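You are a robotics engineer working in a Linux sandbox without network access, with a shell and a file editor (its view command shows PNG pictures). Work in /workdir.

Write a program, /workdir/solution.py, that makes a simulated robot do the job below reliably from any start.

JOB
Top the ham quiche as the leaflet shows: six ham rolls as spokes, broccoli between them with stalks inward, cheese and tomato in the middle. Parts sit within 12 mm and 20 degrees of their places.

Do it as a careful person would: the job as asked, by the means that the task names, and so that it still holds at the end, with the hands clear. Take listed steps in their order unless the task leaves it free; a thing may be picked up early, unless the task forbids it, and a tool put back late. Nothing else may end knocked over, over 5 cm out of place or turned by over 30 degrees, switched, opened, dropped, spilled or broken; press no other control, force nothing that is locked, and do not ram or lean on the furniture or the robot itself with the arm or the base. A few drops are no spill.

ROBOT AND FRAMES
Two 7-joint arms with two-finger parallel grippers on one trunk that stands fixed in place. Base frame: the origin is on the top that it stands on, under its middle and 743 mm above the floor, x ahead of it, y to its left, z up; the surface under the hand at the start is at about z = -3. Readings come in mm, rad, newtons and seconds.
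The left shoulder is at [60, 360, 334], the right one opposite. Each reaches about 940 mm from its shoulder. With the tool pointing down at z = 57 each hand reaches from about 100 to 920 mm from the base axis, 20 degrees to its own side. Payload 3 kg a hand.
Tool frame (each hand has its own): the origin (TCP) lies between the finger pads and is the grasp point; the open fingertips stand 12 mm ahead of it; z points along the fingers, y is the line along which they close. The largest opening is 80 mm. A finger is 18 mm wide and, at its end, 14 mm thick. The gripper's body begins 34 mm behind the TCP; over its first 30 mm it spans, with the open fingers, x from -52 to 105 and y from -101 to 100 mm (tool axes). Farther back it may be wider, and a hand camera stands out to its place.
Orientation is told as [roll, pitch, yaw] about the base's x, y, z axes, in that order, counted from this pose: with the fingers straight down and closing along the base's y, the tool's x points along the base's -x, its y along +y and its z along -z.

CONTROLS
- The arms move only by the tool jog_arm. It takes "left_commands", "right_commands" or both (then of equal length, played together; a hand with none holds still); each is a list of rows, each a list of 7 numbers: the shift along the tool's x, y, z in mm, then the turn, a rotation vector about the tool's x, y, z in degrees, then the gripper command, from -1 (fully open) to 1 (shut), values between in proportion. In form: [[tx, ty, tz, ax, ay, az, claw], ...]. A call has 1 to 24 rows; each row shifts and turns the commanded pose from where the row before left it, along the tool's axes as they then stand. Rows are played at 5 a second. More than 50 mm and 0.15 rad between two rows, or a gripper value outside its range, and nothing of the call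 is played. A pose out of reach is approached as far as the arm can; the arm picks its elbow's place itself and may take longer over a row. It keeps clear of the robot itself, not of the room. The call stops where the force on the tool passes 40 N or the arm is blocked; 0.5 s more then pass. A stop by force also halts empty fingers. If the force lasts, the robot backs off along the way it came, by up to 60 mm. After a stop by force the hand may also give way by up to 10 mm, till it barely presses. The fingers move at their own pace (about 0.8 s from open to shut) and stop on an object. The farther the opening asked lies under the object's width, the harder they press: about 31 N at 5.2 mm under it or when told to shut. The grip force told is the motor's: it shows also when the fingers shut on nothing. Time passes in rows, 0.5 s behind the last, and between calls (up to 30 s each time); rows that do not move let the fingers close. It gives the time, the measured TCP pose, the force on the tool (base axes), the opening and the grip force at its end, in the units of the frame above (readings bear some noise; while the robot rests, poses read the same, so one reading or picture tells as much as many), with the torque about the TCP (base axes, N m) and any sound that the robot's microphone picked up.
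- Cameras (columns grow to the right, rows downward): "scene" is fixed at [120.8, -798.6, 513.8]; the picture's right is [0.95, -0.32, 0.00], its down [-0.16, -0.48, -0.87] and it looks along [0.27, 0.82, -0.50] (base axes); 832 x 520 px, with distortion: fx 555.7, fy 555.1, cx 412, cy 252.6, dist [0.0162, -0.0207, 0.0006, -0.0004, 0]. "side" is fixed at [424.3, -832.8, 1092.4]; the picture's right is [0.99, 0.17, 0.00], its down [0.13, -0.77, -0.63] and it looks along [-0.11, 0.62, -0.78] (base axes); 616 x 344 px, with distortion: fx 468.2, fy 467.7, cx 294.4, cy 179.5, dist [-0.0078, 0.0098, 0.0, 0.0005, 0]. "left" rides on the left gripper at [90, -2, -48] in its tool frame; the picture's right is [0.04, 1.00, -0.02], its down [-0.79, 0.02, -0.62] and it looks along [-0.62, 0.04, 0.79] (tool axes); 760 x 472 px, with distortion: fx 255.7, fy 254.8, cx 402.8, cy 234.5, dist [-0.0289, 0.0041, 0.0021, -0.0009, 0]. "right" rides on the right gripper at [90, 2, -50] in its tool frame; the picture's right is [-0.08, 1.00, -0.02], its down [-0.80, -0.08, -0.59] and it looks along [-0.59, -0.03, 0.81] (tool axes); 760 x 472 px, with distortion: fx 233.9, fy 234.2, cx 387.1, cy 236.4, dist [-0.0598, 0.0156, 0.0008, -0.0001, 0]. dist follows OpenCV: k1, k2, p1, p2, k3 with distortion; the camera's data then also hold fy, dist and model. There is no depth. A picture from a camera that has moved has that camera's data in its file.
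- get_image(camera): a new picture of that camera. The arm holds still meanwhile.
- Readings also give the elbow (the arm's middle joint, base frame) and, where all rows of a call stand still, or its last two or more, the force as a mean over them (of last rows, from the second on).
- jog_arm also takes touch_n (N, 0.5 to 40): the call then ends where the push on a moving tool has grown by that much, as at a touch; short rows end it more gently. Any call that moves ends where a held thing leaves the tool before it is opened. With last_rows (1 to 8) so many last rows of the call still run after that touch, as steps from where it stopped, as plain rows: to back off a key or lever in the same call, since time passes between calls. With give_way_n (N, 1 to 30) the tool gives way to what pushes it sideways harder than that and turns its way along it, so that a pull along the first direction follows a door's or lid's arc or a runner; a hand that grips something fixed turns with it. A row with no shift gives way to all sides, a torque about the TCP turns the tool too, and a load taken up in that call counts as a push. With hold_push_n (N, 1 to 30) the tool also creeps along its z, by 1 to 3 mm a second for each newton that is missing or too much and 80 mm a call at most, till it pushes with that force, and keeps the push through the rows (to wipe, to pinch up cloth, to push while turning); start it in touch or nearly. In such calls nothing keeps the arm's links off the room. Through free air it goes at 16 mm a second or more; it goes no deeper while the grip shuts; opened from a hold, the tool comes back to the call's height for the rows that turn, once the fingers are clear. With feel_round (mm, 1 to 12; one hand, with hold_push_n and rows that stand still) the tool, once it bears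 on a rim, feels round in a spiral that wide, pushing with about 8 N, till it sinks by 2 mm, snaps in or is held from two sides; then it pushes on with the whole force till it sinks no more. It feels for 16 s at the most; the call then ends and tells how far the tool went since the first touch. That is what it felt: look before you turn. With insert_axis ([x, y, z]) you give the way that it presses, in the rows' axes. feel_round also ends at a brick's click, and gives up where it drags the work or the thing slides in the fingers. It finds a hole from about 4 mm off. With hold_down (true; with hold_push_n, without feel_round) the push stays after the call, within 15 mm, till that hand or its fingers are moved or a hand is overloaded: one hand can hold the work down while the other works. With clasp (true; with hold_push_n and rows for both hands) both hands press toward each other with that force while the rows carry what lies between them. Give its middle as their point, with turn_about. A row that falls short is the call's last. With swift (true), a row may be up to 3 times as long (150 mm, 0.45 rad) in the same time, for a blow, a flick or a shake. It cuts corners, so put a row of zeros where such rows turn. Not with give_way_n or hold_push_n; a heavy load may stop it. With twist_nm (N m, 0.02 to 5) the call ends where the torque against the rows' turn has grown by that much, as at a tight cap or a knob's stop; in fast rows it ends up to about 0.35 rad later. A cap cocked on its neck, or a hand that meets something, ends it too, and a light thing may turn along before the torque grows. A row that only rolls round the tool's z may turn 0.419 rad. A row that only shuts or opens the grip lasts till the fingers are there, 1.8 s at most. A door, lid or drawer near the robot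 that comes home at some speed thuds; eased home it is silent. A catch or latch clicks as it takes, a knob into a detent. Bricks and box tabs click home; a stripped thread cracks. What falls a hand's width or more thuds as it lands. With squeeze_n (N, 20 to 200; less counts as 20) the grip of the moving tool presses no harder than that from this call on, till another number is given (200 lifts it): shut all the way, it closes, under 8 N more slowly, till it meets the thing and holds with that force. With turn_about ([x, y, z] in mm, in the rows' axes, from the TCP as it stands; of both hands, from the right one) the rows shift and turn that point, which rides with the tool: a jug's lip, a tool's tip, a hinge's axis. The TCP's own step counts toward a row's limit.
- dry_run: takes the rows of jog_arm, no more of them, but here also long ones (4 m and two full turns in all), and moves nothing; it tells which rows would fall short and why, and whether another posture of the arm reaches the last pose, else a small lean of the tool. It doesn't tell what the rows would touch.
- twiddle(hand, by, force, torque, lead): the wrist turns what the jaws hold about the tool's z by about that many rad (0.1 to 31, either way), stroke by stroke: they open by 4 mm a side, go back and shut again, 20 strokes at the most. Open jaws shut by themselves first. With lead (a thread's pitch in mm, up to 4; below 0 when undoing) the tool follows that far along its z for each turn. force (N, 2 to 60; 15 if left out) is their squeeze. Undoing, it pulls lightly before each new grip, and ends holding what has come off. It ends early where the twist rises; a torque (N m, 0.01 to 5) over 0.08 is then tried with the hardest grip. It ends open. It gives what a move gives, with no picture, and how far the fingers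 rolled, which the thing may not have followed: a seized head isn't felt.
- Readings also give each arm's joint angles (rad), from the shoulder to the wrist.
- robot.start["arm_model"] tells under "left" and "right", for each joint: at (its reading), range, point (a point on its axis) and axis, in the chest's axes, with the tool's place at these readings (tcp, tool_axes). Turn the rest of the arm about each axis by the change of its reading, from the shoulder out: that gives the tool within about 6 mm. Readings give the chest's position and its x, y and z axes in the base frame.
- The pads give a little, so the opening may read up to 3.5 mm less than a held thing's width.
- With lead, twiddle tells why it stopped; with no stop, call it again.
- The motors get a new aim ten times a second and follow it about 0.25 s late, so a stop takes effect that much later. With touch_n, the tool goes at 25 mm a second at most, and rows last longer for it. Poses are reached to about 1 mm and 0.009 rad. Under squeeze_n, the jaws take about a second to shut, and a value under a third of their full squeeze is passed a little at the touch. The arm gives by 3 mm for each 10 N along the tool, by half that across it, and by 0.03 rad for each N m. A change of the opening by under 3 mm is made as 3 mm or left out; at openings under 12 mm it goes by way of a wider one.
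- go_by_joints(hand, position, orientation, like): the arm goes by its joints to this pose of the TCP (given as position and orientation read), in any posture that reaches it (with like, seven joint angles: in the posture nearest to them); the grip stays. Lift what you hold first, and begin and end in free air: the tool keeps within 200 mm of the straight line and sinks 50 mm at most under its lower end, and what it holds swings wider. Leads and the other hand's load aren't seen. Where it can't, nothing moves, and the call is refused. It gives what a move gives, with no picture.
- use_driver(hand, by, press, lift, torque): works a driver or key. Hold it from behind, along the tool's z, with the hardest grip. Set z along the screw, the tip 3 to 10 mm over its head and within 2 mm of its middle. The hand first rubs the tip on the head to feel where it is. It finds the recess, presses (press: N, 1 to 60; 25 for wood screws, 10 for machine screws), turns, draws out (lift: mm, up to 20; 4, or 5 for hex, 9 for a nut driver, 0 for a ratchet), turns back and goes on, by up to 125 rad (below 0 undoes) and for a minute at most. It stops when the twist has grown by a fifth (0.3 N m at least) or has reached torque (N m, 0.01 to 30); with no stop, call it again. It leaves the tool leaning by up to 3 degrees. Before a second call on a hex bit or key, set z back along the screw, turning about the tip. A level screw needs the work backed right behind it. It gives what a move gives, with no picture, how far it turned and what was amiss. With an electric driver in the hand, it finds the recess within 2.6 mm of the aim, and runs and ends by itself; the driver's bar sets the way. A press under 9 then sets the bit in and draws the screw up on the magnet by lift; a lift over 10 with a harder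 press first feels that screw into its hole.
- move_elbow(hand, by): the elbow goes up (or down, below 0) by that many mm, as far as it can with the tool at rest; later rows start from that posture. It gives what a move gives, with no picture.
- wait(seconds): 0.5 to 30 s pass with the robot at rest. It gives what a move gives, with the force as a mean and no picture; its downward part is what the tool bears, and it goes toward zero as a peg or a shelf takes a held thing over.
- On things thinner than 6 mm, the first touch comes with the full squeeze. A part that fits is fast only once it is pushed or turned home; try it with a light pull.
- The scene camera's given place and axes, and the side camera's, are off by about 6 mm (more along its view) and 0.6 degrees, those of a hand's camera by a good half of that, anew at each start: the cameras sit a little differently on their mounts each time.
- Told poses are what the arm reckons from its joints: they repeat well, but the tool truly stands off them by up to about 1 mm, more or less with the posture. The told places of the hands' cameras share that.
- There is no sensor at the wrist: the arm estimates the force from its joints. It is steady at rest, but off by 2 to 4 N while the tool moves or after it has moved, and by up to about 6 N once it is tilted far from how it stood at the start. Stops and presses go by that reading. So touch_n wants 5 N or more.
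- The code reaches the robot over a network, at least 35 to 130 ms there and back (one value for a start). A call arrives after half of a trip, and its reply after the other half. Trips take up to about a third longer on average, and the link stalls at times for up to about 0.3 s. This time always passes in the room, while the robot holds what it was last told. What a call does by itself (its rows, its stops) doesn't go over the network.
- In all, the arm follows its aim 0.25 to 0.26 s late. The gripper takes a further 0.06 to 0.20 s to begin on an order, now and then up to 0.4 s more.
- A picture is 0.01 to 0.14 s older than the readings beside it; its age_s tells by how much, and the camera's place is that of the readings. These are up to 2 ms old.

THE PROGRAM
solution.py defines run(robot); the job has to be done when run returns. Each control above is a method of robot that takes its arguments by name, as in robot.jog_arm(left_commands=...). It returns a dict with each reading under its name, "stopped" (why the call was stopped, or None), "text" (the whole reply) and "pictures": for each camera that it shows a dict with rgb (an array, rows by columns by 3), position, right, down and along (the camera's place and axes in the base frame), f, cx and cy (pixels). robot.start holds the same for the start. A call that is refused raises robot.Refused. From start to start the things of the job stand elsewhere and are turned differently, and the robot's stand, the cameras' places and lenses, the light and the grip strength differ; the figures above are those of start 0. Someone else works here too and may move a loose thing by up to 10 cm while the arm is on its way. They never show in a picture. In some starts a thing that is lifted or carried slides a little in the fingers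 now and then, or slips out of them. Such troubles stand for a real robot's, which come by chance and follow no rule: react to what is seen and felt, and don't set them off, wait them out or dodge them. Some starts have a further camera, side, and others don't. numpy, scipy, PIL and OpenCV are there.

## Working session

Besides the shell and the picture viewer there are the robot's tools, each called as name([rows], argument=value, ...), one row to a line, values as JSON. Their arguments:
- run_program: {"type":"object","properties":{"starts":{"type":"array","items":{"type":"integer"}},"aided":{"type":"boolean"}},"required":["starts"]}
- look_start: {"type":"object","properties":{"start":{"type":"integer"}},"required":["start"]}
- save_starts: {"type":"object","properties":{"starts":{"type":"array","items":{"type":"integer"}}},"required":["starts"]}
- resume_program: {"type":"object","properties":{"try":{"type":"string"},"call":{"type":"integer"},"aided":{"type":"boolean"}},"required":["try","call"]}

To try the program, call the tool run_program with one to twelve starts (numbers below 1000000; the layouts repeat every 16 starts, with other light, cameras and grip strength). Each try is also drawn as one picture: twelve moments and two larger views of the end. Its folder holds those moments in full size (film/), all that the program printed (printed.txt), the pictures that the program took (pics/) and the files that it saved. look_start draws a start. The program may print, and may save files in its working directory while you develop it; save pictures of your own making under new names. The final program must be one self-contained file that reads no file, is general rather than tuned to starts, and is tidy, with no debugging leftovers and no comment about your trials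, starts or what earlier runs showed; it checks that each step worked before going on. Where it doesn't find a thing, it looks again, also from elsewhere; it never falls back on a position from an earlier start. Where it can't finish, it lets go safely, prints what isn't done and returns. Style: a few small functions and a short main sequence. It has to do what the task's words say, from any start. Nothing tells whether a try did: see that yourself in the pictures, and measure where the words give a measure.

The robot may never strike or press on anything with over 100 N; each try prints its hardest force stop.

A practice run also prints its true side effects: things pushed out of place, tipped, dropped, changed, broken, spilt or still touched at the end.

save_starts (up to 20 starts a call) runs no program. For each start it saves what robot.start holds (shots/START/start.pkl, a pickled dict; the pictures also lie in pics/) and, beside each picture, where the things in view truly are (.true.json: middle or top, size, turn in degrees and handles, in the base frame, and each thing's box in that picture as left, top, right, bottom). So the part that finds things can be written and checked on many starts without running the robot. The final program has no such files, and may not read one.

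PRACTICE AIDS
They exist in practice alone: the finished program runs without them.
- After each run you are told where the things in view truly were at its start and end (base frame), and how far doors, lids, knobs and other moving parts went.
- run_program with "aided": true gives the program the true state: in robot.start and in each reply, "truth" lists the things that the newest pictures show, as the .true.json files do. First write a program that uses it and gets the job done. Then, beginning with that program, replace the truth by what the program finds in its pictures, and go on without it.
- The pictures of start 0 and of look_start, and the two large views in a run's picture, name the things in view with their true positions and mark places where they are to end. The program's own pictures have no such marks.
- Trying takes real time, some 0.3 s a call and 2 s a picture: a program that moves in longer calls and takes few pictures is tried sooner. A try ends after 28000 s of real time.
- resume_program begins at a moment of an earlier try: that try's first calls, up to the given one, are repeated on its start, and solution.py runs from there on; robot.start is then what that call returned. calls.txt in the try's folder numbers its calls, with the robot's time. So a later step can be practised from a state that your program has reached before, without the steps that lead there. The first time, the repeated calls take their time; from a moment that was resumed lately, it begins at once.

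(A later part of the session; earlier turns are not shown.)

```bash
cd /workdir; cat > t1.py <<'E'
import json,pickle,glob,numpy as np
from PIL import Image
for s in range(16):
    d=pickle.load(open(f'shots/{s}/start.pkl','rb'))
    T={}
    for f in glob.glob(f'shots/{s}/pics/*.true.json'):
        for t in json.load(open(f))['things']: T[(t['name'],tuple(t['centre']))]=t
    print('==',s,d['left_position'],d['right_position'],d['left_orientation'],d['right_orientation'],list(d['pictures']),[ (p['rgb'].shape[:2],p['f']) for p in d['pictures'].values()], d['pictures']['scene']['position'])
    for k in sorted(T):
        t=T[k]; print('   ',t['name'],t['centre'],t.get('size'),t.get('yaw'),t.get('tilt'),t.get('foot_top_z'))
ims=[Image.open(f'shots/{s}/pics/000_scene.png').resize((832,520)) for s in range(16)]
for g in range(4):
    M=Image.new('RGB',(1664,1040))
    for i in range(4): M.paste(ims[g*4+i],(i%2*832,i//2*520))
    M.save(f'm{g}.png')
E
python3 t1.py | cut -c1-260
```

```text
== 0 [539.1, 247.2, 300.1] [560.1, -242.1, 339.9] [0.0, 0.0, 0.001] [0.0, 0.0, 0.0] ['scene', 'right', 'left', 'side'] [((520, 832), 555.7), ((472, 760), 233.9), ((472, 760), 255.7), ((344, 616), 468.2)] [ 120.8 -798.6  513.8]
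    broccoli floret [218.0, 446.0, 6.0] [39.0, 28.0, 17.0] -37.0 0 [-3.0, 14.0]
    broccoli floret [256.0, 342.0, 10.0] [39.0, 28.0, 17.0] 97.0 0 [1.0, 18.0]
    broccoli floret [291.0, 257.0, 10.0] [39.0, 28.0, 17.0] -69.0 0 [1.0, 18.0]
    broccoli floret [340.0, 272.0, 10.0] [39.0, 28.0, 17.0] 31.0 0 [1.0, 18.0]
    broccoli floret [348.0, 337.0, 10.0] [39.0, 28.0, 17.0] 173.0 0 [1.0, 18.0]
    cherry tomato half [193.0, -373.0, 6.0] [30.0, 29.0, 17.0] -118.0 0 [-3.0, 14.0]
    goat cheese round [371.0, -354.0, 14.0] [42.0, 42.0, 13.0] -142.0 0 [7.0, 20.0]
    ham quiche [319.0, 38.0, 21.0] [234.0, 234.0, 47.0] -94.0 0 [-3.0, 44.0]
    ham roll [281.0, -192.0, 15.0] [52.0, 19.0, 16.0] -155.0 0 [7.0, 23.0]
    ham roll [286.0, -252.0, 15.0] [52.0, 19.0, 16.0] -172.0 0 [7.0, 23.0]
    ham roll [290.0, -299.0, 15.0] [52.0, 19.0, 16.0] 171.0 0 [7.0, 23.0]
    ham roll [356.0, -150.0, 15.0] [52.0, 19.0, 16.0] -159.0 0 [7.0, 23.0]
    ham roll [359.0, -263.0, 15.0] [52.0, 19.0, 16.0] 172.0 0 [7.0, 23.0]
    ham roll [367.0, -205.0, 15.0] [52.0, 19.0, 16.0] 83.0 0 [7.0, 23.0]
    quiche leaflet [583.0, 21.0, 130.0] [420.0, 193.0, 265.0] -88.0 0 [-3.0, 263.0]
    window handle [795.0, -437.0, 484.0] None None None None
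== 1 [445.1, 336.2, 325.7] [598.7, -134.6, 342.3] [0.002, 0.0, -0.002] [0.0, 0.0, 0.0] ['scene', 'right', 'left', 'side'] [((520, 832), 643.2), ((472, 760), 279.4), ((472, 760), 302.1), ((344, 616), 360.4)] [328.7 889.5 451. ]
    broccoli floret [342.0, 388.0, 5.0] [39.0, 28.0, 17.0] -164.0 0 [-3.0, 14.0]
    broccoli floret [358.0, 323.0, 5.0] [39.0, 28.0, 17.0] -69.0 0 [-3.0, 14.0]
    broccoli floret [408.0, 410.0, 5.0] [39.0, 28.0, 17.0] 77.0 0 [-3.0, 14.0]
    broccoli floret [423.0, 344.0, 5.0] [39.0, 28.0, 17.0] -89.0 0 [-3.0, 14.0]
    broccoli floret [432.0, 278.0, 5.0] [39.0, 28.0, 17.0] 46.0 0 [-3.0, 14.0]
    broccoli floret [464.0, 376.0, 5.0] [39.0, 28.0, 17.0] 136.0 0 [-3.0, 14.0]
    cherry tomato half [166.0, -210.0, 11.0] [30.0, 29.0, 17.0] 115.0 0 [3.0, 19.0]
    floret plate [410.0, 354.0, 5.0] [271.0, 271.0, 25.0] -104.0 0 [-7.0, 18.0]
    goat cheese round [247.0, -302.0, 9.0] [42.0, 42.0, 13.0] 82.0 0 [3.0, 16.0]
    ham quiche [367.0, 87.0, 16.0] [234.0, 234.0, 47.0] -104.0 0 [-7.0, 40.0]
    ham roll [203.0, -224.0, 10.0] [52.0, 19.0, 16.0] 121.0 0 [3.0, 18.0]
    ham roll [210.0, -156.0, 10.0] [52.0, 19.0, 16.0] -3.0 0 [3.0, 18.0]
    ham roll [218.0, -96.0, 10.0] [52.0, 19.0, 16.0] 103.0 0 [3.0, 18.0]
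    ham roll [274.0, -245.0, 10.0] [52.0, 19.0, 16.0] -133.0 0 [3.0, 18.0]
    ham roll [290.0, -165.0, 10.0] [52.0, 19.0, 16.0] 121.0 0 [3.0, 18.0]
    ham roll [320.0, -131.0, 10.0] [52.0, 19.0, 16.0] -63.0 0 [3.0, 18.0]
== 2 [605.1, -29.7, 257.2] [411.0, -484.9, 279.8] [0.0, 0.0, 0.0] [0.0, 0.0, 0.0] ['scene', 'right', 'left', 'side'] [((520, 832), 592.2), ((472, 760), 304.5), ((472, 760), 279.1), ((344, 616), 386.2)] [402.7 714.2 449. ]
    broccoli floret [222.0, 211.0, 11.0] [39.0, 28.0, 17.0] -103.0 0 [3.0, 20.0]
    broccoli floret [272.0, 134.0, 11.0] [39.0, 28.0, 17.0] -121.0 0 [3.0, 20.0]
    broccoli floret [279.0, 236.0, 11.0] [39.0, 28.0, 17.0] 85.0 0 [3.0, 20.0]
    broccoli floret [316.0, 132.0, 11.0] [39.0, 28.0, 17.0] 17.0 0 [3.0, 20.0]
    broccoli floret [329.0, 257.0, 11.0] [39.0, 28.0, 17.0] -149.0 0 [3.0, 20.0]
    broccoli floret [341.0, 192.0, 11.0] [39.0, 28.0, 17.0] 16.0 0 [3.0, 20.0]
    cherry tomato half [210.0, -316.0, 7.0] [30.0, 29.0, 17.0] -105.0 0 [-1.0, 15.0]
    goat cheese round [274.0, -488.0, 15.0] [42.0, 42.0, 13.0] 160.0 0 [9.0, 22.0]
    ham quiche [342.0, -118.0, 22.0] [234.0, 234.0, 47.0] -76.0 0 [-1.0, 46.0]
    ham roll [282.0, -353.0, 17.0] [52.0, 19.0, 16.0] -165.0 0 [9.0, 24.0]
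    ham roll [307.0, -287.0, 17.0] [52.0, 19.0, 16.0] -177.0 0 [9.0, 24.0]
    ham roll [309.0, -398.0, 17.0] [52.0, 19.0, 16.0] 177.0 0 [9.0, 24.0]
    ham roll [375.0, -346.0, 17.0] [52.0, 19.0, 16.0] -94.0 0 [9.0, 24.0]
    ham roll [376.0, -396.0, 17.0] [52.0, 19.0, 16.0] -169.0 0 [9.0, 24.0]
    ham roll [391.0, -296.0, 17.0] [52.0, 19.0, 16.0] 175.0 0 [9.0, 24.0]
    quiche leaflet [607.0, -89.0, 131.0] [420.0, 193.0, 265.0] -90.0 0 [-1.0, 264.0]
== 3 [559.3, -32.2, 260.5] [424.5, -462.7, 276.3] [-0.002, -0.002, 0.0] [0.0, -0.002, 0.0] ['scene', 'right', 'left', 'side'] [((520, 832), 706.9), ((472, 760), 250.3), ((472, 760), 258.7), ((344, 616), 449.6)] [  158.8 -1331.    409. ]
    broccoli floret [190.0, 167.0, 3.0] [39.0, 28.0, 17.0] -73.0 0 [-6.0, 11.0]
    broccoli floret [233.0, 123.0, 3.0] [39.0, 28.0, 17.0] 95.0 0 [-6.0, 11.0]
    broccoli floret [247.0, 73.0, 3.0] [39.0, 28.0, 17.0] 3.0 0 [-6.0, 11.0]
    broccoli floret [249.0, 195.0, 3.0] [39.0, 28.0, 17.0] -176.0 0 [-6.0, 11.0]
    broccoli floret [278.0, 159.0, 3.0] [39.0, 28.0, 17.0] -42.0 0 [-6.0, 11.0]
    broccoli floret [329.0, 114.0, 3.0] [39.0, 28.0, 17.0] -15.0 0 [-6.0, 11.0]
    cherry tomato half [232.0, -375.0, -2.0] [30.0, 29.0, 17.0] -164.0 0 [-10.0, 7.0]
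    goat cheese round [498.0, -428.0, 7.0] [42.0, 42.0, 13.0] -56.0 0 [0.0, 13.0]
    ham quiche [361.0, -116.0, 14.0] [234.0, 234.0, 47.0] -79.0 0 [-10.0, 37.0]
    ham roll [319.0, -362.0, 8.0] [52.0, 19.0, 16.0] -159.0 0 [0.0, 16.0]
    ham roll [341.0, -454.0, 8.0] [52.0, 19.0, 16.0] 24.0 0 [0.0, 16.0]
    ham roll [343.0, -398.0, 8.0] [52.0, 19.0, 16.0] 34.0 0 [0.0, 16.0]
    ham roll [429.0, -308.0, 8.0] [52.0, 19.0, 16.0] -13.0 0 [0.0, 16.0]
    ham roll [438.0, -367.0, 8.0] [52.0, 19.0, 16.0] 21.0 0 [0.0, 16.0]
    ham roll [451.0, -427.0, 8.0] [52.0, 19.0, 16.0] -71.0 0 [0.0, 16.0]
    quiche leaflet [604.0, -74.0, 123.0] [420.0, 193.0, 265.0] -76.0 0 [-10.0, 255.0]
== 4 [625.4, 174.3, 352.6] [505.1, -325.2, 317.4] [-0.002, 0.0, -0.002] [0.0, -0.002, 0.0] ['scene', 'right', 'left', 'side'] [((520, 832), 543.1), ((472, 760), 248.9), ((472, 760), 291.8), ((344, 616), 482.4)] [  30.4 -808.2  572.1]
    broccoli floret [190.0, 360.0, 3.0] [39.0, 28.0, 17.0] -58.0 0 [-5.0, 12.0]
    broccoli floret [277.0, 241.0, 7.0] [39.0, 28.0, 17.0] 138.0 0 [-1.0, 16.0]
    broccoli floret [287.0, 344.0, 7.0] [39.0, 28.0, 17.0] 105.0 0 [-1.0, 16.0]
    broccoli floret [330.0, 246.0, 7.0] [39.0, 28.0, 17.0] 135.0 0 [-1.0, 16.0]
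    broccoli floret [352.0, 305.0, 7.0] [39.0, 28.0, 17.0] -28.0 0 [-1.0, 16.0]
    broccoli floret [381.0, 483.0, 3.0] [39.0, 28.0, 17.0] -64.0 0 [-5.0, 12.0]
    cherry tomato half [231.0, -306.0, 8.0] [30.0, 29.0, 17.0] 146.0 25 [-8.0, 25.0]
    goat cheese round [311.0, -432.0, 6.0] [42.0, 42.0, 13.0] -46.0 16 [-8.0, 21.0]
    ham quiche [321.0, -19.0, 18.0] [234.0, 234.0, 47.0] -103.0 0 [-5.0, 42.0]
    ham roll [284.0, -297.0, 13.0] [52.0, 19.0, 16.0] -162.0 0 [5.0, 20.0]
    ham roll [291.0, -187.0, 13.0] [52.0, 19.0, 16.0] 157.0 0 [5.0, 20.0]
    ham roll [298.0, -242.0, 13.0] [52.0, 19.0, 16.0] 3.0 0 [5.0, 20.0]
    ham roll [369.0, -183.0, 13.0] [52.0, 19.0, 16.0] -53.0 0 [5.0, 20.0]
    ham roll [380.0, -297.0, 13.0] [52.0, 19.0, 16.0] -123.0 0 [5.0, 20.0]
    ham roll [388.0, -231.0, 13.0] [52.0, 19.0, 16.0] 16.0 0 [5.0, 20.0]
    quiche leaflet [599.0, 88.0, 127.0] [420.0, 193.0, 265.0] -87.0 0 [-5.0, 260.0]
== 5 [392.6, 545.0, 247.2] [659.1, 31.5, 263.6] [0.0, 0.0, 0.0] [0.0, -0.001, 0.0] ['scene', 'right', 'left', 'side'] [((520, 832), 713.9), ((472, 760), 279.5), ((472, 760), 238.5), ((344, 616), 468.2)] [-743.  -623.9  448.1]
    broccoli floret [265.0, 434.0, 8.0] [39.0, 28.0, 17.0] 45.0 0 [-1.0, 16.0]
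    broccoli floret [270.0, 385.0, 8.0] [39.0, 28.0, 17.0] 16.0 0 [-1.0, 16.0]
    broccoli floret [313.0, 499.0, 8.0] [39.0, 28.0, 17.0] -68.0 0 [-1.0, 16.0]
    broccoli floret [336.0, 363.0, 8.0] [39.0, 28.0, 17.0] -172.0 0 [-1.0, 16.0]
    broccoli floret [376.0, 400.0, 8.0] [39.0, 28.0, 17.0] 88.0 0 [-1.0, 16.0]
    broccoli floret [388.0, 480.0, 8.0] [39.0, 28.0, 17.0] 106.0 0 [-1.0, 16.0]
    cherry tomato half [58.0, -72.0, 10.0] [30.0, 29.0, 17.0] -63.0 30 [-8.0, 28.0]
    goat cheese round [10.0, -243.0, 8.0] [42.0, 42.0, 13.0] -159.0 18 [-8.0, 23.0]
    ham quiche [272.0, 147.0, 19.0] [234.0, 234.0, 47.0] -123.0 0 [-5.0, 42.0]
    ham roll [90.0, -153.0, 13.0] [52.0, 19.0, 16.0] -10.0 0 [5.0, 21.0]
    ham roll [120.0, -104.0, 13.0] [52.0, 19.0, 16.0] -15.0 0 [5.0, 21.0]
    ham roll [127.0, -57.0, 13.0] [52.0, 19.0, 16.0] -25.0 0 [5.0, 21.0]
    ham roll [184.0, -168.0, 13.0] [52.0, 19.0, 16.0] 50.0 0 [5.0, 21.0]
    ham roll [209.0, -106.0, 13.0] [52.0, 19.0, 16.0] 10.0 0 [5.0, 21.0]
    ham roll [211.0, -51.0, 13.0] [52.0, 19.0, 16.0] 157.0 0 [5.0, 21.0]
    quiche leaflet [498.0, 68.0, 128.0] [420.0, 193.0, 265.0] -104.0 0 [-5.0, 261.0]
== 6 [528.0, 288.9, 260.6] [503.1, -245.5, 260.3] [0.0, 0.0, 0.0] [0.0, -0.002, -0.002] ['scene', 'right', 'left', 'side'] [((520, 832), 624.7), ((472, 760), 300.3), ((472, 760), 259.5), ((344, 616), 398.2)] [ 441.5 -824.1  369.3]
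    broccoli floret [202.0, 446.0, 1.0] [39.0, 28.0, 17.0] 123.0 0 [-8.0, 9.0]
    broccoli floret [313.0, 258.0, 5.0] [39.0, 28.0, 17.0] 178.0 0 [-4.0, 13.0]
    broccoli floret [314.0, 353.0, 5.0] [39.0, 28.0, 17.0] -79.0 0 [-4.0, 13.0]
    broccoli floret [367.0, 246.0, 5.0] [39.0, 28.0, 17.0] -80.0 0 [-4.0, 13.0]
    broccoli floret [393.0, 289.0, 5.0] [39.0, 28.0, 17.0] 49.0 0 [-4.0, 13.0]
    broccoli floret [393.0, 339.0, 5.0] [39.0, 28.0, 17.0] 86.0 0 [-4.0, 13.0]
    cherry tomato half [205.0, -358.0, 10.0] [30.0, 29.0, 17.0] 158.0 0 [2.0, 19.0]
    floret plate [345.0, 317.0, 5.0] [271.0, 271.0, 25.0] -103.0 0 [-8.0, 17.0]
    goat cheese round [321.0, -332.0, 9.0] [42.0, 42.0, 13.0] -66.0 0 [2.0, 15.0]
    ham quiche [335.0, 27.0, 16.0] [234.0, 234.0, 47.0] -102.0 0 [-8.0, 39.0]
    ham roll [196.0, -260.0, 10.0] [52.0, 19.0, 16.0] -2.0 0 [2.0, 18.0]
    ham roll [210.0, -222.0, 10.0] [52.0, 19.0, 16.0] 168.0 0 [2.0, 18.0]
    ham roll [213.0, -170.0, 10.0] [52.0, 19.0, 16.0] -142.0 0 [2.0, 18.0]
    ham roll [294.0, -287.0, 10.0] [52.0, 19.0, 16.0] 67.0 0 [2.0, 18.0]
    ham roll [296.0, -226.0, 10.0] [52.0, 19.0, 16.0] -178.0 0 [2.0, 18.0]
    ham roll [299.0, -174.0, 10.0] [52.0, 19.0, 16.0] -68.0 0 [2.0, 18.0]
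== 7 [549.5, -104.5, 304.2] [393.1, -571.3, 345.0] [0.0, 0.0, 0.0] [0.0, 0.002, 0.0] ['scene', 'right', 'left', 'side'] [((520, 832), 706.9), ((472, 760), 251.3), ((472, 760), 272.2), ((344, 616), 468.2)] [  509.  -1026.1   387.8]
    broccoli floret [129.0, 158.0, 7.0] [39.0, 28.0, 17.0] -152.0 0 [-2.0, 15.0]
    broccoli floret [187.0, 85.0, 7.0] [39.0, 28.0, 17.0] 83.0 0 [-2.0, 15.0]
    broccoli floret [207.0, 171.0, 7.0] [39.0, 28.0, 17.0] -176.0 0 [-2.0, 15.0]
    broccoli floret [223.0, 206.0, 7.0] [39.0, 28.0, 17.0] 159.0 0 [-2.0, 15.0]
    broccoli floret [242.0, 126.0, 7.0] [39.0, 28.0, 17.0] -64.0 0 [-2.0, 15.0]
    cherry tomato half [210.0, -456.0, 2.0] [30.0, 29.0, 17.0] 116.0 0 [-6.0, 11.0]
    goat cheese round [263.0, -537.0, 11.0] [42.0, 42.0, 13.0] 137.0 0 [4.0, 17.0]
    ham board [318.0, -411.0, -1.0] [260.0, 190.0, 10.0] -81.0 0 [-6.0, 4.0]
    ham quiche [247.0, -143.0, 18.0] [234.0, 234.0, 47.0] -67.0 0 [-6.0, 41.0]
    ham roll [261.0, -323.0, 12.0] [52.0, 19.0, 16.0] -128.0 0 [4.0, 20.0]
    ham roll [284.0, -437.0, 12.0] [52.0, 19.0, 16.0] -171.0 0 [4.0, 20.0]
    ham roll [284.0, -373.0, 12.0] [52.0, 19.0, 16.0] -116.0 0 [4.0, 20.0]
    ham roll [340.0, -360.0, 12.0] [52.0, 19.0, 16.0] 123.0 0 [4.0, 20.0]
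    ham roll [353.0, -418.0, 12.0] [52.0, 19.0, 16.0] 179.0 0 [4.0, 20.0]
    ham roll [356.0, -309.0, 12.0] [52.0, 19.0, 16.0] -1.0 0 [4.0, 20.0]
    quiche leaflet [529.0, -161.0, 127.0] [420.0, 193.0, 265.0] -86.0 0 [-6.0, 259.0]
== 8 [608.4, 43.4, 325.8] [434.2, -507.6, 358.9] [0.0, 0.0, 0.002] [-0.002, 0.002, 0.005] ['scene', 'right', 'left', 'side'] [((520, 832), 699.9), ((472, 760), 305.6), ((472, 760), 271.0), ((344, 616), 353.1)] [   91.  -1294.9   592. ]
    broccoli floret [164.0, 246.0, 7.0] [39.0, 28.0, 17.0] 66.0 0 [-1.0, 16.0]
    broccoli floret [273.0, 195.0, 11.0] [39.0, 28.0, 17.0] -153.0 0 [3.0, 20.0]
    broccoli floret [280.0, 240.0, 11.0] [39.0, 28.0, 17.0] -65.0 0 [3.0, 20.0]
    broccoli floret [320.0, 270.0, 11.0] [39.0, 28.0, 17.0] -44.0 0 [3.0, 20.0]
    broccoli floret [336.0, 125.0, 11.0] [39.0, 28.0, 17.0] -100.0 0 [3.0, 20.0]
    cherry tomato half [240.0, -369.0, 7.0] [30.0, 29.0, 17.0] -59.0 0 [-1.0, 15.0]
    goat cheese round [338.0, -515.0, 12.0] [42.0, 42.0, 13.0] -57.0 22 [-3.0, 27.0]
    ham board [395.0, -385.0, 4.0] [260.0, 190.0, 10.0] -66.0 0 [-1.0, 9.0]
    ham quiche [339.0, -103.0, 22.0] [234.0, 234.0, 47.0] -82.0 0 [-1.0, 46.0]
    ham roll [315.0, -306.0, 17.0] [52.0, 19.0, 16.0] -145.0 0 [9.0, 24.0]
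    ham roll [321.0, -388.0, 17.0] [52.0, 19.0, 16.0] 90.0 0 [9.0, 24.0]
    ham roll [371.0, -415.0, 17.0] [52.0, 19.0, 16.0] -153.0 0 [9.0, 24.0]
    ham roll [394.0, -275.0, 17.0] [52.0, 19.0, 16.0] -105.0 0 [9.0, 24.0]
    ham roll [422.0, -334.0, 17.0] [52.0, 19.0, 16.0] 11.0 0 [9.0, 24.0]
    ham roll [446.0, -388.0, 17.0] [52.0, 19.0, 16.0] -31.0 0 [9.0, 24.0]
    quiche leaflet [607.0, -67.0, 131.0] [420.0, 193.0, 265.0] -80.0 0 [-1.0, 264.0]
== 9 [492.0, 362.1, 332.6] [515.0, -93.9, 284.7] [0.0, 0.0, 0.0] [0.0, 0.0, 0.0] ['scene', 'right', 'left', 'side'] [((520, 832), 721.1), ((472, 760), 266.3), ((472, 760), 284.5), ((344, 616), 472.9)] [ 238.5 1333.6  604.7]
    broccoli floret [329.0, 388.0, 12.0] [39.0, 28.0, 17.0] 20.0 0 [3.0, 20.0]
    broccoli floret [349.0, 345.0, 12.0] [39.0, 28.0, 17.0] 163.0 0 [3.0, 20.0]
    broccoli floret [391.0, 443.0, 12.0] [39.0, 28.0, 17.0] 56.0 0 [3.0, 20.0]
    broccoli floret [404.0, 526.0, 8.0] [39.0, 28.0, 17.0] -177.0 0 [-1.0, 16.0]
    broccoli floret [414.0, 324.0, 12.0] [39.0, 28.0, 17.0] -107.0 0 [3.0, 20.0]
    broccoli floret [432.0, 387.0, 12.0] [39.0, 28.0, 17.0] 94.0 0 [3.0, 20.0]
    cherry tomato half [237.0, -241.0, 17.0] [30.0, 29.0, 17.0] -174.0 0 [9.0, 26.0]
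    goat cheese round [286.0, -310.0, 16.0] [42.0, 42.0, 13.0] 42.0 0 [9.0, 22.0]
    ham quiche [362.0, 74.0, 23.0] [234.0, 234.0, 47.0] -89.0 0 [-1.0, 46.0]
    ham roll [180.0, -195.0, 17.0] [52.0, 19.0, 16.0] 157.0 0 [9.0, 25.0]
    ham roll [222.0, -105.0, 17.0] [52.0, 19.0, 16.0] -14.0 0 [9.0, 25.0]
    ham roll [224.0, -156.0, 17.0] [52.0, 19.0, 16.0] -26.0 0 [9.0, 25.0]
    ham roll [299.0, -222.0, 17.0] [52.0, 19.0, 16.0] 161.0 0 [9.0, 25.0]
    ham roll [304.0, -176.0, 17.0] [52.0, 19.0, 16.0] 24.0 0 [9.0, 25.0]
    ham roll [317.0, -121.0, 17.0] [52.0, 19.0, 16.0] -18.0 0 [9.0, 25.0]
    quiche leaflet [586.0, -1.0, 132.0] [420.0, 193.0, 265.0] -105.0 0 [-1.0, 264.0]
== 10 [693.0, 45.6, 284.6] [386.7, -345.7, 314.8] [0.0, 0.0, 0.0] [0.0, 0.0, 0.0] ['scene', 'right', 'left', 'side'] [((520, 832), 643.8), ((472, 760), 308.0), ((472, 760), 311.0), ((344, 616), 388.2)] [ 276.  -997.1  370.6]
    broccoli floret [202.0, 172.0, 9.0] [39.0, 28.0, 17.0] -20.0 0 [1.0, 18.0]
    broccoli floret [217.0, 241.0, 9.0] [39.0, 28.0, 17.0] 71.0 0 [1.0, 18.0]
    broccoli floret [218.0, 110.0, 9.0] [39.0, 28.0, 17.0] -66.0 0 [1.0, 18.0]
    broccoli floret [279.0, 50.0, 5.0] [39.0, 28.0, 17.0] -53.0 0 [-3.0, 14.0]
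    broccoli floret [301.0, 246.0, 9.0] [39.0, 28.0, 17.0] 111.0 0 [1.0, 18.0]
    broccoli floret [314.0, 136.0, 9.0] [39.0, 28.0, 17.0] 124.0 0 [1.0, 18.0]
    cherry tomato half [210.0, -394.0, 5.0] [30.0, 29.0, 17.0] -79.0 0 [-3.0, 13.0]
    goat cheese round [407.0, -513.0, 13.0] [42.0, 42.0, 13.0] 32.0 0 [7.0, 20.0]
    ham quiche [320.0, -100.0, 20.0] [234.0, 234.0, 47.0] -59.0 0 [-3.0, 44.0]
    ham roll [309.0, -292.0, 14.0] [52.0, 19.0, 16.0] 168.0 0 [7.0, 22.0]
    ham roll [321.0, -356.0, 14.0] [52.0, 19.0, 16.0] 120.0 0 [7.0, 22.0]
    ham roll [325.0, -422.0, 14.0] [52.0, 19.0, 16.0] 2.0 0 [7.0, 22.0]
    ham roll [402.0, -427.0, 14.0] [52.0, 19.0, 16.0] 20.0 0 [7.0, 22.0]
    ham roll [408.0, -363.0, 14.0] [52.0, 19.0, 16.0] -27.0 0 [7.0, 22.0]
    ham roll [413.0, -317.0, 14.0] [52.0, 19.0, 16.0] 0.0 0 [7.0, 22.0]
    quiche leaflet [577.0, -85.0, 129.0] [420.0, 193.0, 265.0] -77.0 0 [-3.0, 262.0]
== 11 [421.6, 451.5, 358.2] [568.6, -79.3, 248.0] [0.0, 0.0, 0.0] [0.0, 0.0, 0.0] ['scene', 'right', 'left', 'side'] [((520, 832), 633.7), ((472, 760), 237.2), ((472, 760), 269.8), ((344, 616), 463.6)] [-41.9 924.5 441.2]
    broccoli floret [281.0, 516.0, 10.0] [39.0, 28.0, 17.0] -146.0 0 [1.0, 19.0]
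    broccoli floret [298.0, 458.0, 10.0] [39.0, 28.0, 17.0] -134.0 0 [1.0, 19.0]
    broccoli floret [303.0, 379.0, 10.0] [39.0, 28.0, 17.0] -72.0 0 [1.0, 19.0]
    broccoli floret [341.0, 457.0, 10.0] [39.0, 28.0, 17.0] -131.0 0 [1.0, 19.0]
    broccoli floret [377.0, 384.0, 10.0] [39.0, 28.0, 17.0] 57.0 0 [1.0, 19.0]
    broccoli floret [379.0, 499.0, 10.0] [39.0, 28.0, 17.0] 135.0 0 [1.0, 19.0]
    cherry tomato half [286.0, -214.0, 16.0] [30.0, 29.0, 17.0] 60.0 0 [7.0, 24.0]
    goat cheese round [373.0, -206.0, 14.0] [42.0, 42.0, 13.0] -113.0 0 [7.0, 20.0]
    ham quiche [331.0, 143.0, 21.0] [234.0, 234.0, 47.0] 175.0 0 [-3.0, 44.0]
    ham roll [275.0, -168.0, 15.0] [52.0, 19.0, 16.0] 45.0 0 [7.0, 23.0]
    ham roll [276.0, -93.0, 15.0] [52.0, 19.0, 16.0] -176.0 0 [7.0, 23.0]
    ham roll [305.0, -29.0, 15.0] [52.0, 19.0, 16.0] -135.0 0 [7.0, 23.0]
    ham roll [347.0, -97.0, 15.0] [52.0, 19.0, 16.0] 163.0 0 [7.0, 23.0]
    ham roll [368.0, -46.0, 15.0] [52.0, 19.0, 16.0] -63.0 0 [7.0, 23.0]
    ham roll [375.0, -138.0, 15.0] [52.0, 19.0, 16.0] 22.0 0 [7.0, 23.0]
    quiche leaflet [588.0, 140.0, 130.0] [420.0, 193.0, 265.0] -90.0 0 [-3.0, 263.0]
== 12 [484.6, -0.1, 314.1] [436.3, -510.7, 331.1] [0.0, -0.002, 0.002] [0.002, 0.001, 0.002] ['scene', 'right', 'left', 'side'] [((520, 832), 668.9), ((472, 760), 232.0), ((472, 760), 234.3), ((344, 616), 384.6)] [  112.1 -1011.5   406. ]
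    broccoli floret [160.0, 242.0, 8.0] [39.0, 28.0, 17.0] 110.0 0 [0.0, 17.0]
    broccoli floret [275.0, 117.0, 12.0] [39.0, 28.0, 17.0] 59.0 0 [4.0, 21.0]
    broccoli floret [286.0, 191.0, 12.0] [39.0, 28.0, 17.0] 56.0 0 [4.0, 21.0]
    broccoli floret [332.0, 118.0, 12.0] [39.0, 28.0, 17.0] 178.0 0 [4.0, 21.0]
    broccoli floret [352.0, 163.0, 12.0] [39.0, 28.0, 17.0] 103.0 0 [4.0, 21.0]
    broccoli floret [357.0, 240.0, 12.0] [39.0, 28.0, 17.0] -134.0 0 [4.0, 21.0]
    cherry tomato half [223.0, -420.0, 8.0] [30.0, 29.0, 17.0] 51.0 0 [0.0, 16.0]
    goat cheese round [355.0, -527.0, 16.0] [42.0, 42.0, 13.0] 126.0 0 [10.0, 23.0]
    ham quiche [321.0, -125.0, 23.0] [234.0, 234.0, 47.0] 7.0 0 [0.0, 47.0]
    ham roll [272.0, -414.0, 17.0] [52.0, 19.0, 16.0] -17.0 0 [10.0, 25.0]
    ham roll [287.0, -363.0, 17.0] [52.0, 19.0, 16.0] 12.0 0 [10.0, 25.0]
    ham roll [291.0, -322.0, 17.0] [52.0, 19.0, 16.0] 17.0 0 [10.0, 25.0]
    ham roll [361.0, -300.0, 17.0] [52.0, 19.0, 16.0] -23.0 0 [10.0, 25.0]
    ham roll [367.0, -370.0, 17.0] [52.0, 19.0, 16.0] 173.0 0 [10.0, 25.0]
    ham roll [407.0, -406.0, 17.0] [52.0, 19.0, 16.0] 12.0 0 [10.0, 25.0]
    quiche leaflet [571.0, -50.0, 132.0] [420.0, 193.0, 265.0] -83.0 0 [0.0, 265.0]
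== 13 [648.0, 208.4, 262.8] [584.6, -265.9, 322.6] [0.0, 0.0, 0.0] [0.0, 0.002, 0.0] ['scene', 'right', 'left', 'side'] [((520, 832), 359.0), ((472, 760), 339.1), ((472, 760), 314.4), ((344, 616), 344.1)] [-97.8   5.9 885.1]
    broccoli floret [175.0, 406.0, 9.0] [39.0, 28.0, 17.0] 64.0 0 [0.0, 17.0]
    broccoli floret [277.0, 252.0, 13.0] [39.0, 28.0, 17.0] -11.0 0 [4.0, 21.0]
    broccoli floret [280.0, 334.0, 13.0] [39.0, 28.0, 17.0] 133.0 0 [4.0, 21.0]
    broccoli floret [334.0, 235.0, 13.0] [39.0, 28.0, 17.0] 33.0 0 [4.0, 21.0]
    broccoli floret [367.0, 332.0, 13.0] [39.0, 28.0, 17.0] 172.0 0 [4.0, 21.0]
    broccoli floret [374.0, 275.0, 13.0] [39.0, 28.0, 17.0] 37.0 0 [4.0, 21.0]
    cherry tomato half [216.0, -352.0, 18.0] [30.0, 29.0, 17.0] -96.0 0 [10.0, 27.0]
    goat cheese round [359.0, -418.0, 12.0] [42.0, 42.0, 13.0] 143.0 15 [-3.0, 26.0]
    ham quiche [304.0, 5.0, 23.0] [234.0, 234.0, 47.0] -102.0 0 [0.0, 47.0]
    ham roll [238.0, -290.0, 18.0] [52.0, 19.0, 16.0] -27.0 0 [10.0, 26.0]
    ham roll [260.0, -223.0, 18.0] [52.0, 19.0, 16.0] -5.0 0 [10.0, 26.0]
    ham roll [263.0, -174.0, 18.0] [52.0, 19.0, 16.0] -164.0 0 [10.0, 26.0]
    ham roll [332.0, -297.0, 18.0] [52.0, 19.0, 16.0] -44.0 0 [10.0, 26.0]
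    ham roll [348.0, -226.0, 18.0] [52.0, 19.0, 16.0] -6.0 0 [10.0, 26.0]
    ham roll [350.0, -175.0, 18.0] [52.0, 19.0, 16.0] -168.0 0 [10.0, 26.0]
    quiche leaflet [578.0, 6.0, 133.0] [420.0, 193.0, 265.0] -89.0 0 [0.0, 265.0]
== 14 [543.5, 219.4, 346.0] [497.4, -220.2, 274.8] [0.0, 0.0, 0.0] [0.0, 0.0, 0.0] ['scene', 'right', 'left', 'side'] [((520, 832), 570.5), ((472, 760), 240.6), ((472, 760), 253.3), ((344, 616), 422.8)] [ 401.9 -840.2  461.3]
    broccoli floret [153.0, 504.0, -1.0] [39.0, 28.0, 17.0] 47.0 0 [-10.0, 8.0]
    broccoli floret [267.0, 271.0, 3.0] [39.0, 28.0, 17.0] 157.0 0 [-6.0, 12.0]
    broccoli floret [268.0, 347.0, 3.0] [39.0, 28.0, 17.0] -127.0 0 [-6.0, 12.0]
    broccoli floret [308.0, 303.0, 3.0] [39.0, 28.0, 17.0] -71.0 0 [-6.0, 12.0]
    broccoli floret [316.0, 240.0, 3.0] [39.0, 28.0, 17.0] 161.0 0 [-6.0, 12.0]
    broccoli floret [341.0, 371.0, 3.0] [39.0, 28.0, 17.0] 121.0 0 [-6.0, 12.0]
    cherry tomato half [154.0, -267.0, -1.0] [30.0, 29.0, 17.0] -131.0 0 [-10.0, 7.0]
    goat cheese round [365.0, -375.0, -3.0] [42.0, 42.0, 13.0] -19.0 0 [-10.0, 3.0]
    ham quiche [305.0, 48.0, 14.0] [234.0, 234.0, 47.0] -84.0 0 [-10.0, 37.0]
    ham roll [240.0, -239.0, 8.0] [52.0, 19.0, 16.0] -176.0 0 [0.0, 16.0]
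    ham roll [245.0, -179.0, 8.0] [52.0, 19.0, 16.0] 101.0 0 [0.0, 16.0]
    ham roll [262.0, -127.0, 8.0] [52.0, 19.0, 16.0] -179.0 0 [0.0, 16.0]
    ham roll [304.0, -172.0, 8.0] [52.0, 19.0, 16.0] 160.0 0 [0.0, 16.0]
    ham roll [319.0, -103.0, 8.0] [52.0, 19.0, 16.0] -33.0 0 [0.0, 16.0]
    ham roll [333.0, -251.0, 8.0] [52.0, 19.0, 16.0] 152.0 0 [0.0, 16.0]
    quiche leaflet [567.0, 6.0, 123.0] [420.0, 193.0, 265.0] -88.0 0 [-10.0, 256.0]
== 15 [545.0, 392.8, 261.1] [562.9, -57.2, 323.1] [0.0, 0.0, -0.002] [0.0, 0.0, 0.0] ['scene', 'right', 'left', 'side'] [((520, 832), 586.0), ((472, 760), 326.2), ((472, 760), 289.8), ((344, 616), 421.7)] [ 311.7 1019.6  510.7]
    broccoli floret [209.0, 566.0, 8.0] [39.0, 28.0, 17.0] -92.0 0 [-1.0, 16.0]
    broccoli floret [273.0, 403.0, 12.0] [39.0, 28.0, 17.0] -63.0 0 [3.0, 20.0]
    broccoli floret [308.0, 480.0, 12.0] [39.0, 28.0, 17.0] -137.0 0 [3.0, 20.0]
    broccoli floret [340.0, 378.0, 12.0] [39.0, 28.0, 17.0] -122.0 0 [3.0, 20.0]
    broccoli floret [347.0, 450.0, 12.0] [39.0, 28.0, 17.0] 40.0 0 [3.0, 20.0]
    broccoli floret [358.0, 505.0, 12.0] [39.0, 28.0, 17.0] 115.0 0 [3.0, 20.0]
    cherry tomato half [181.0, -93.0, 8.0] [30.0, 29.0, 17.0] -57.0 0 [-1.0, 16.0]
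    goat cheese round [393.0, -269.0, 16.0] [42.0, 42.0, 13.0] 133.0 0 [9.0, 22.0]
    ham quiche [348.0, 104.0, 23.0] [234.0, 234.0, 47.0] -70.0 0 [-1.0, 46.0]
    ham roll [282.0, -71.0, 17.0] [52.0, 19.0, 16.0] 49.0 0 [9.0, 25.0]
    ham roll [286.0, -187.0, 17.0] [52.0, 19.0, 16.0] 107.0 0 [9.0, 25.0]
    ham roll [295.0, -132.0, 17.0] [52.0, 19.0, 16.0] 169.0 0 [9.0, 25.0]
    ham roll [354.0, -183.0, 17.0] [52.0, 19.0, 16.0] 169.0 0 [9.0, 25.0]
    ham roll [371.0, -83.0, 17.0] [52.0, 19.0, 16.0] -130.0 0 [9.0, 25.0]
    ham roll [386.0, -125.0, 17.0] [52.0, 19.0, 16.0] -128.0 0 [9.0, 25.0]
    quiche leaflet [586.0, 141.0, 132.0] [420.0, 193.0, 265.0] -85.0 0 [-1.0, 265.0]
```

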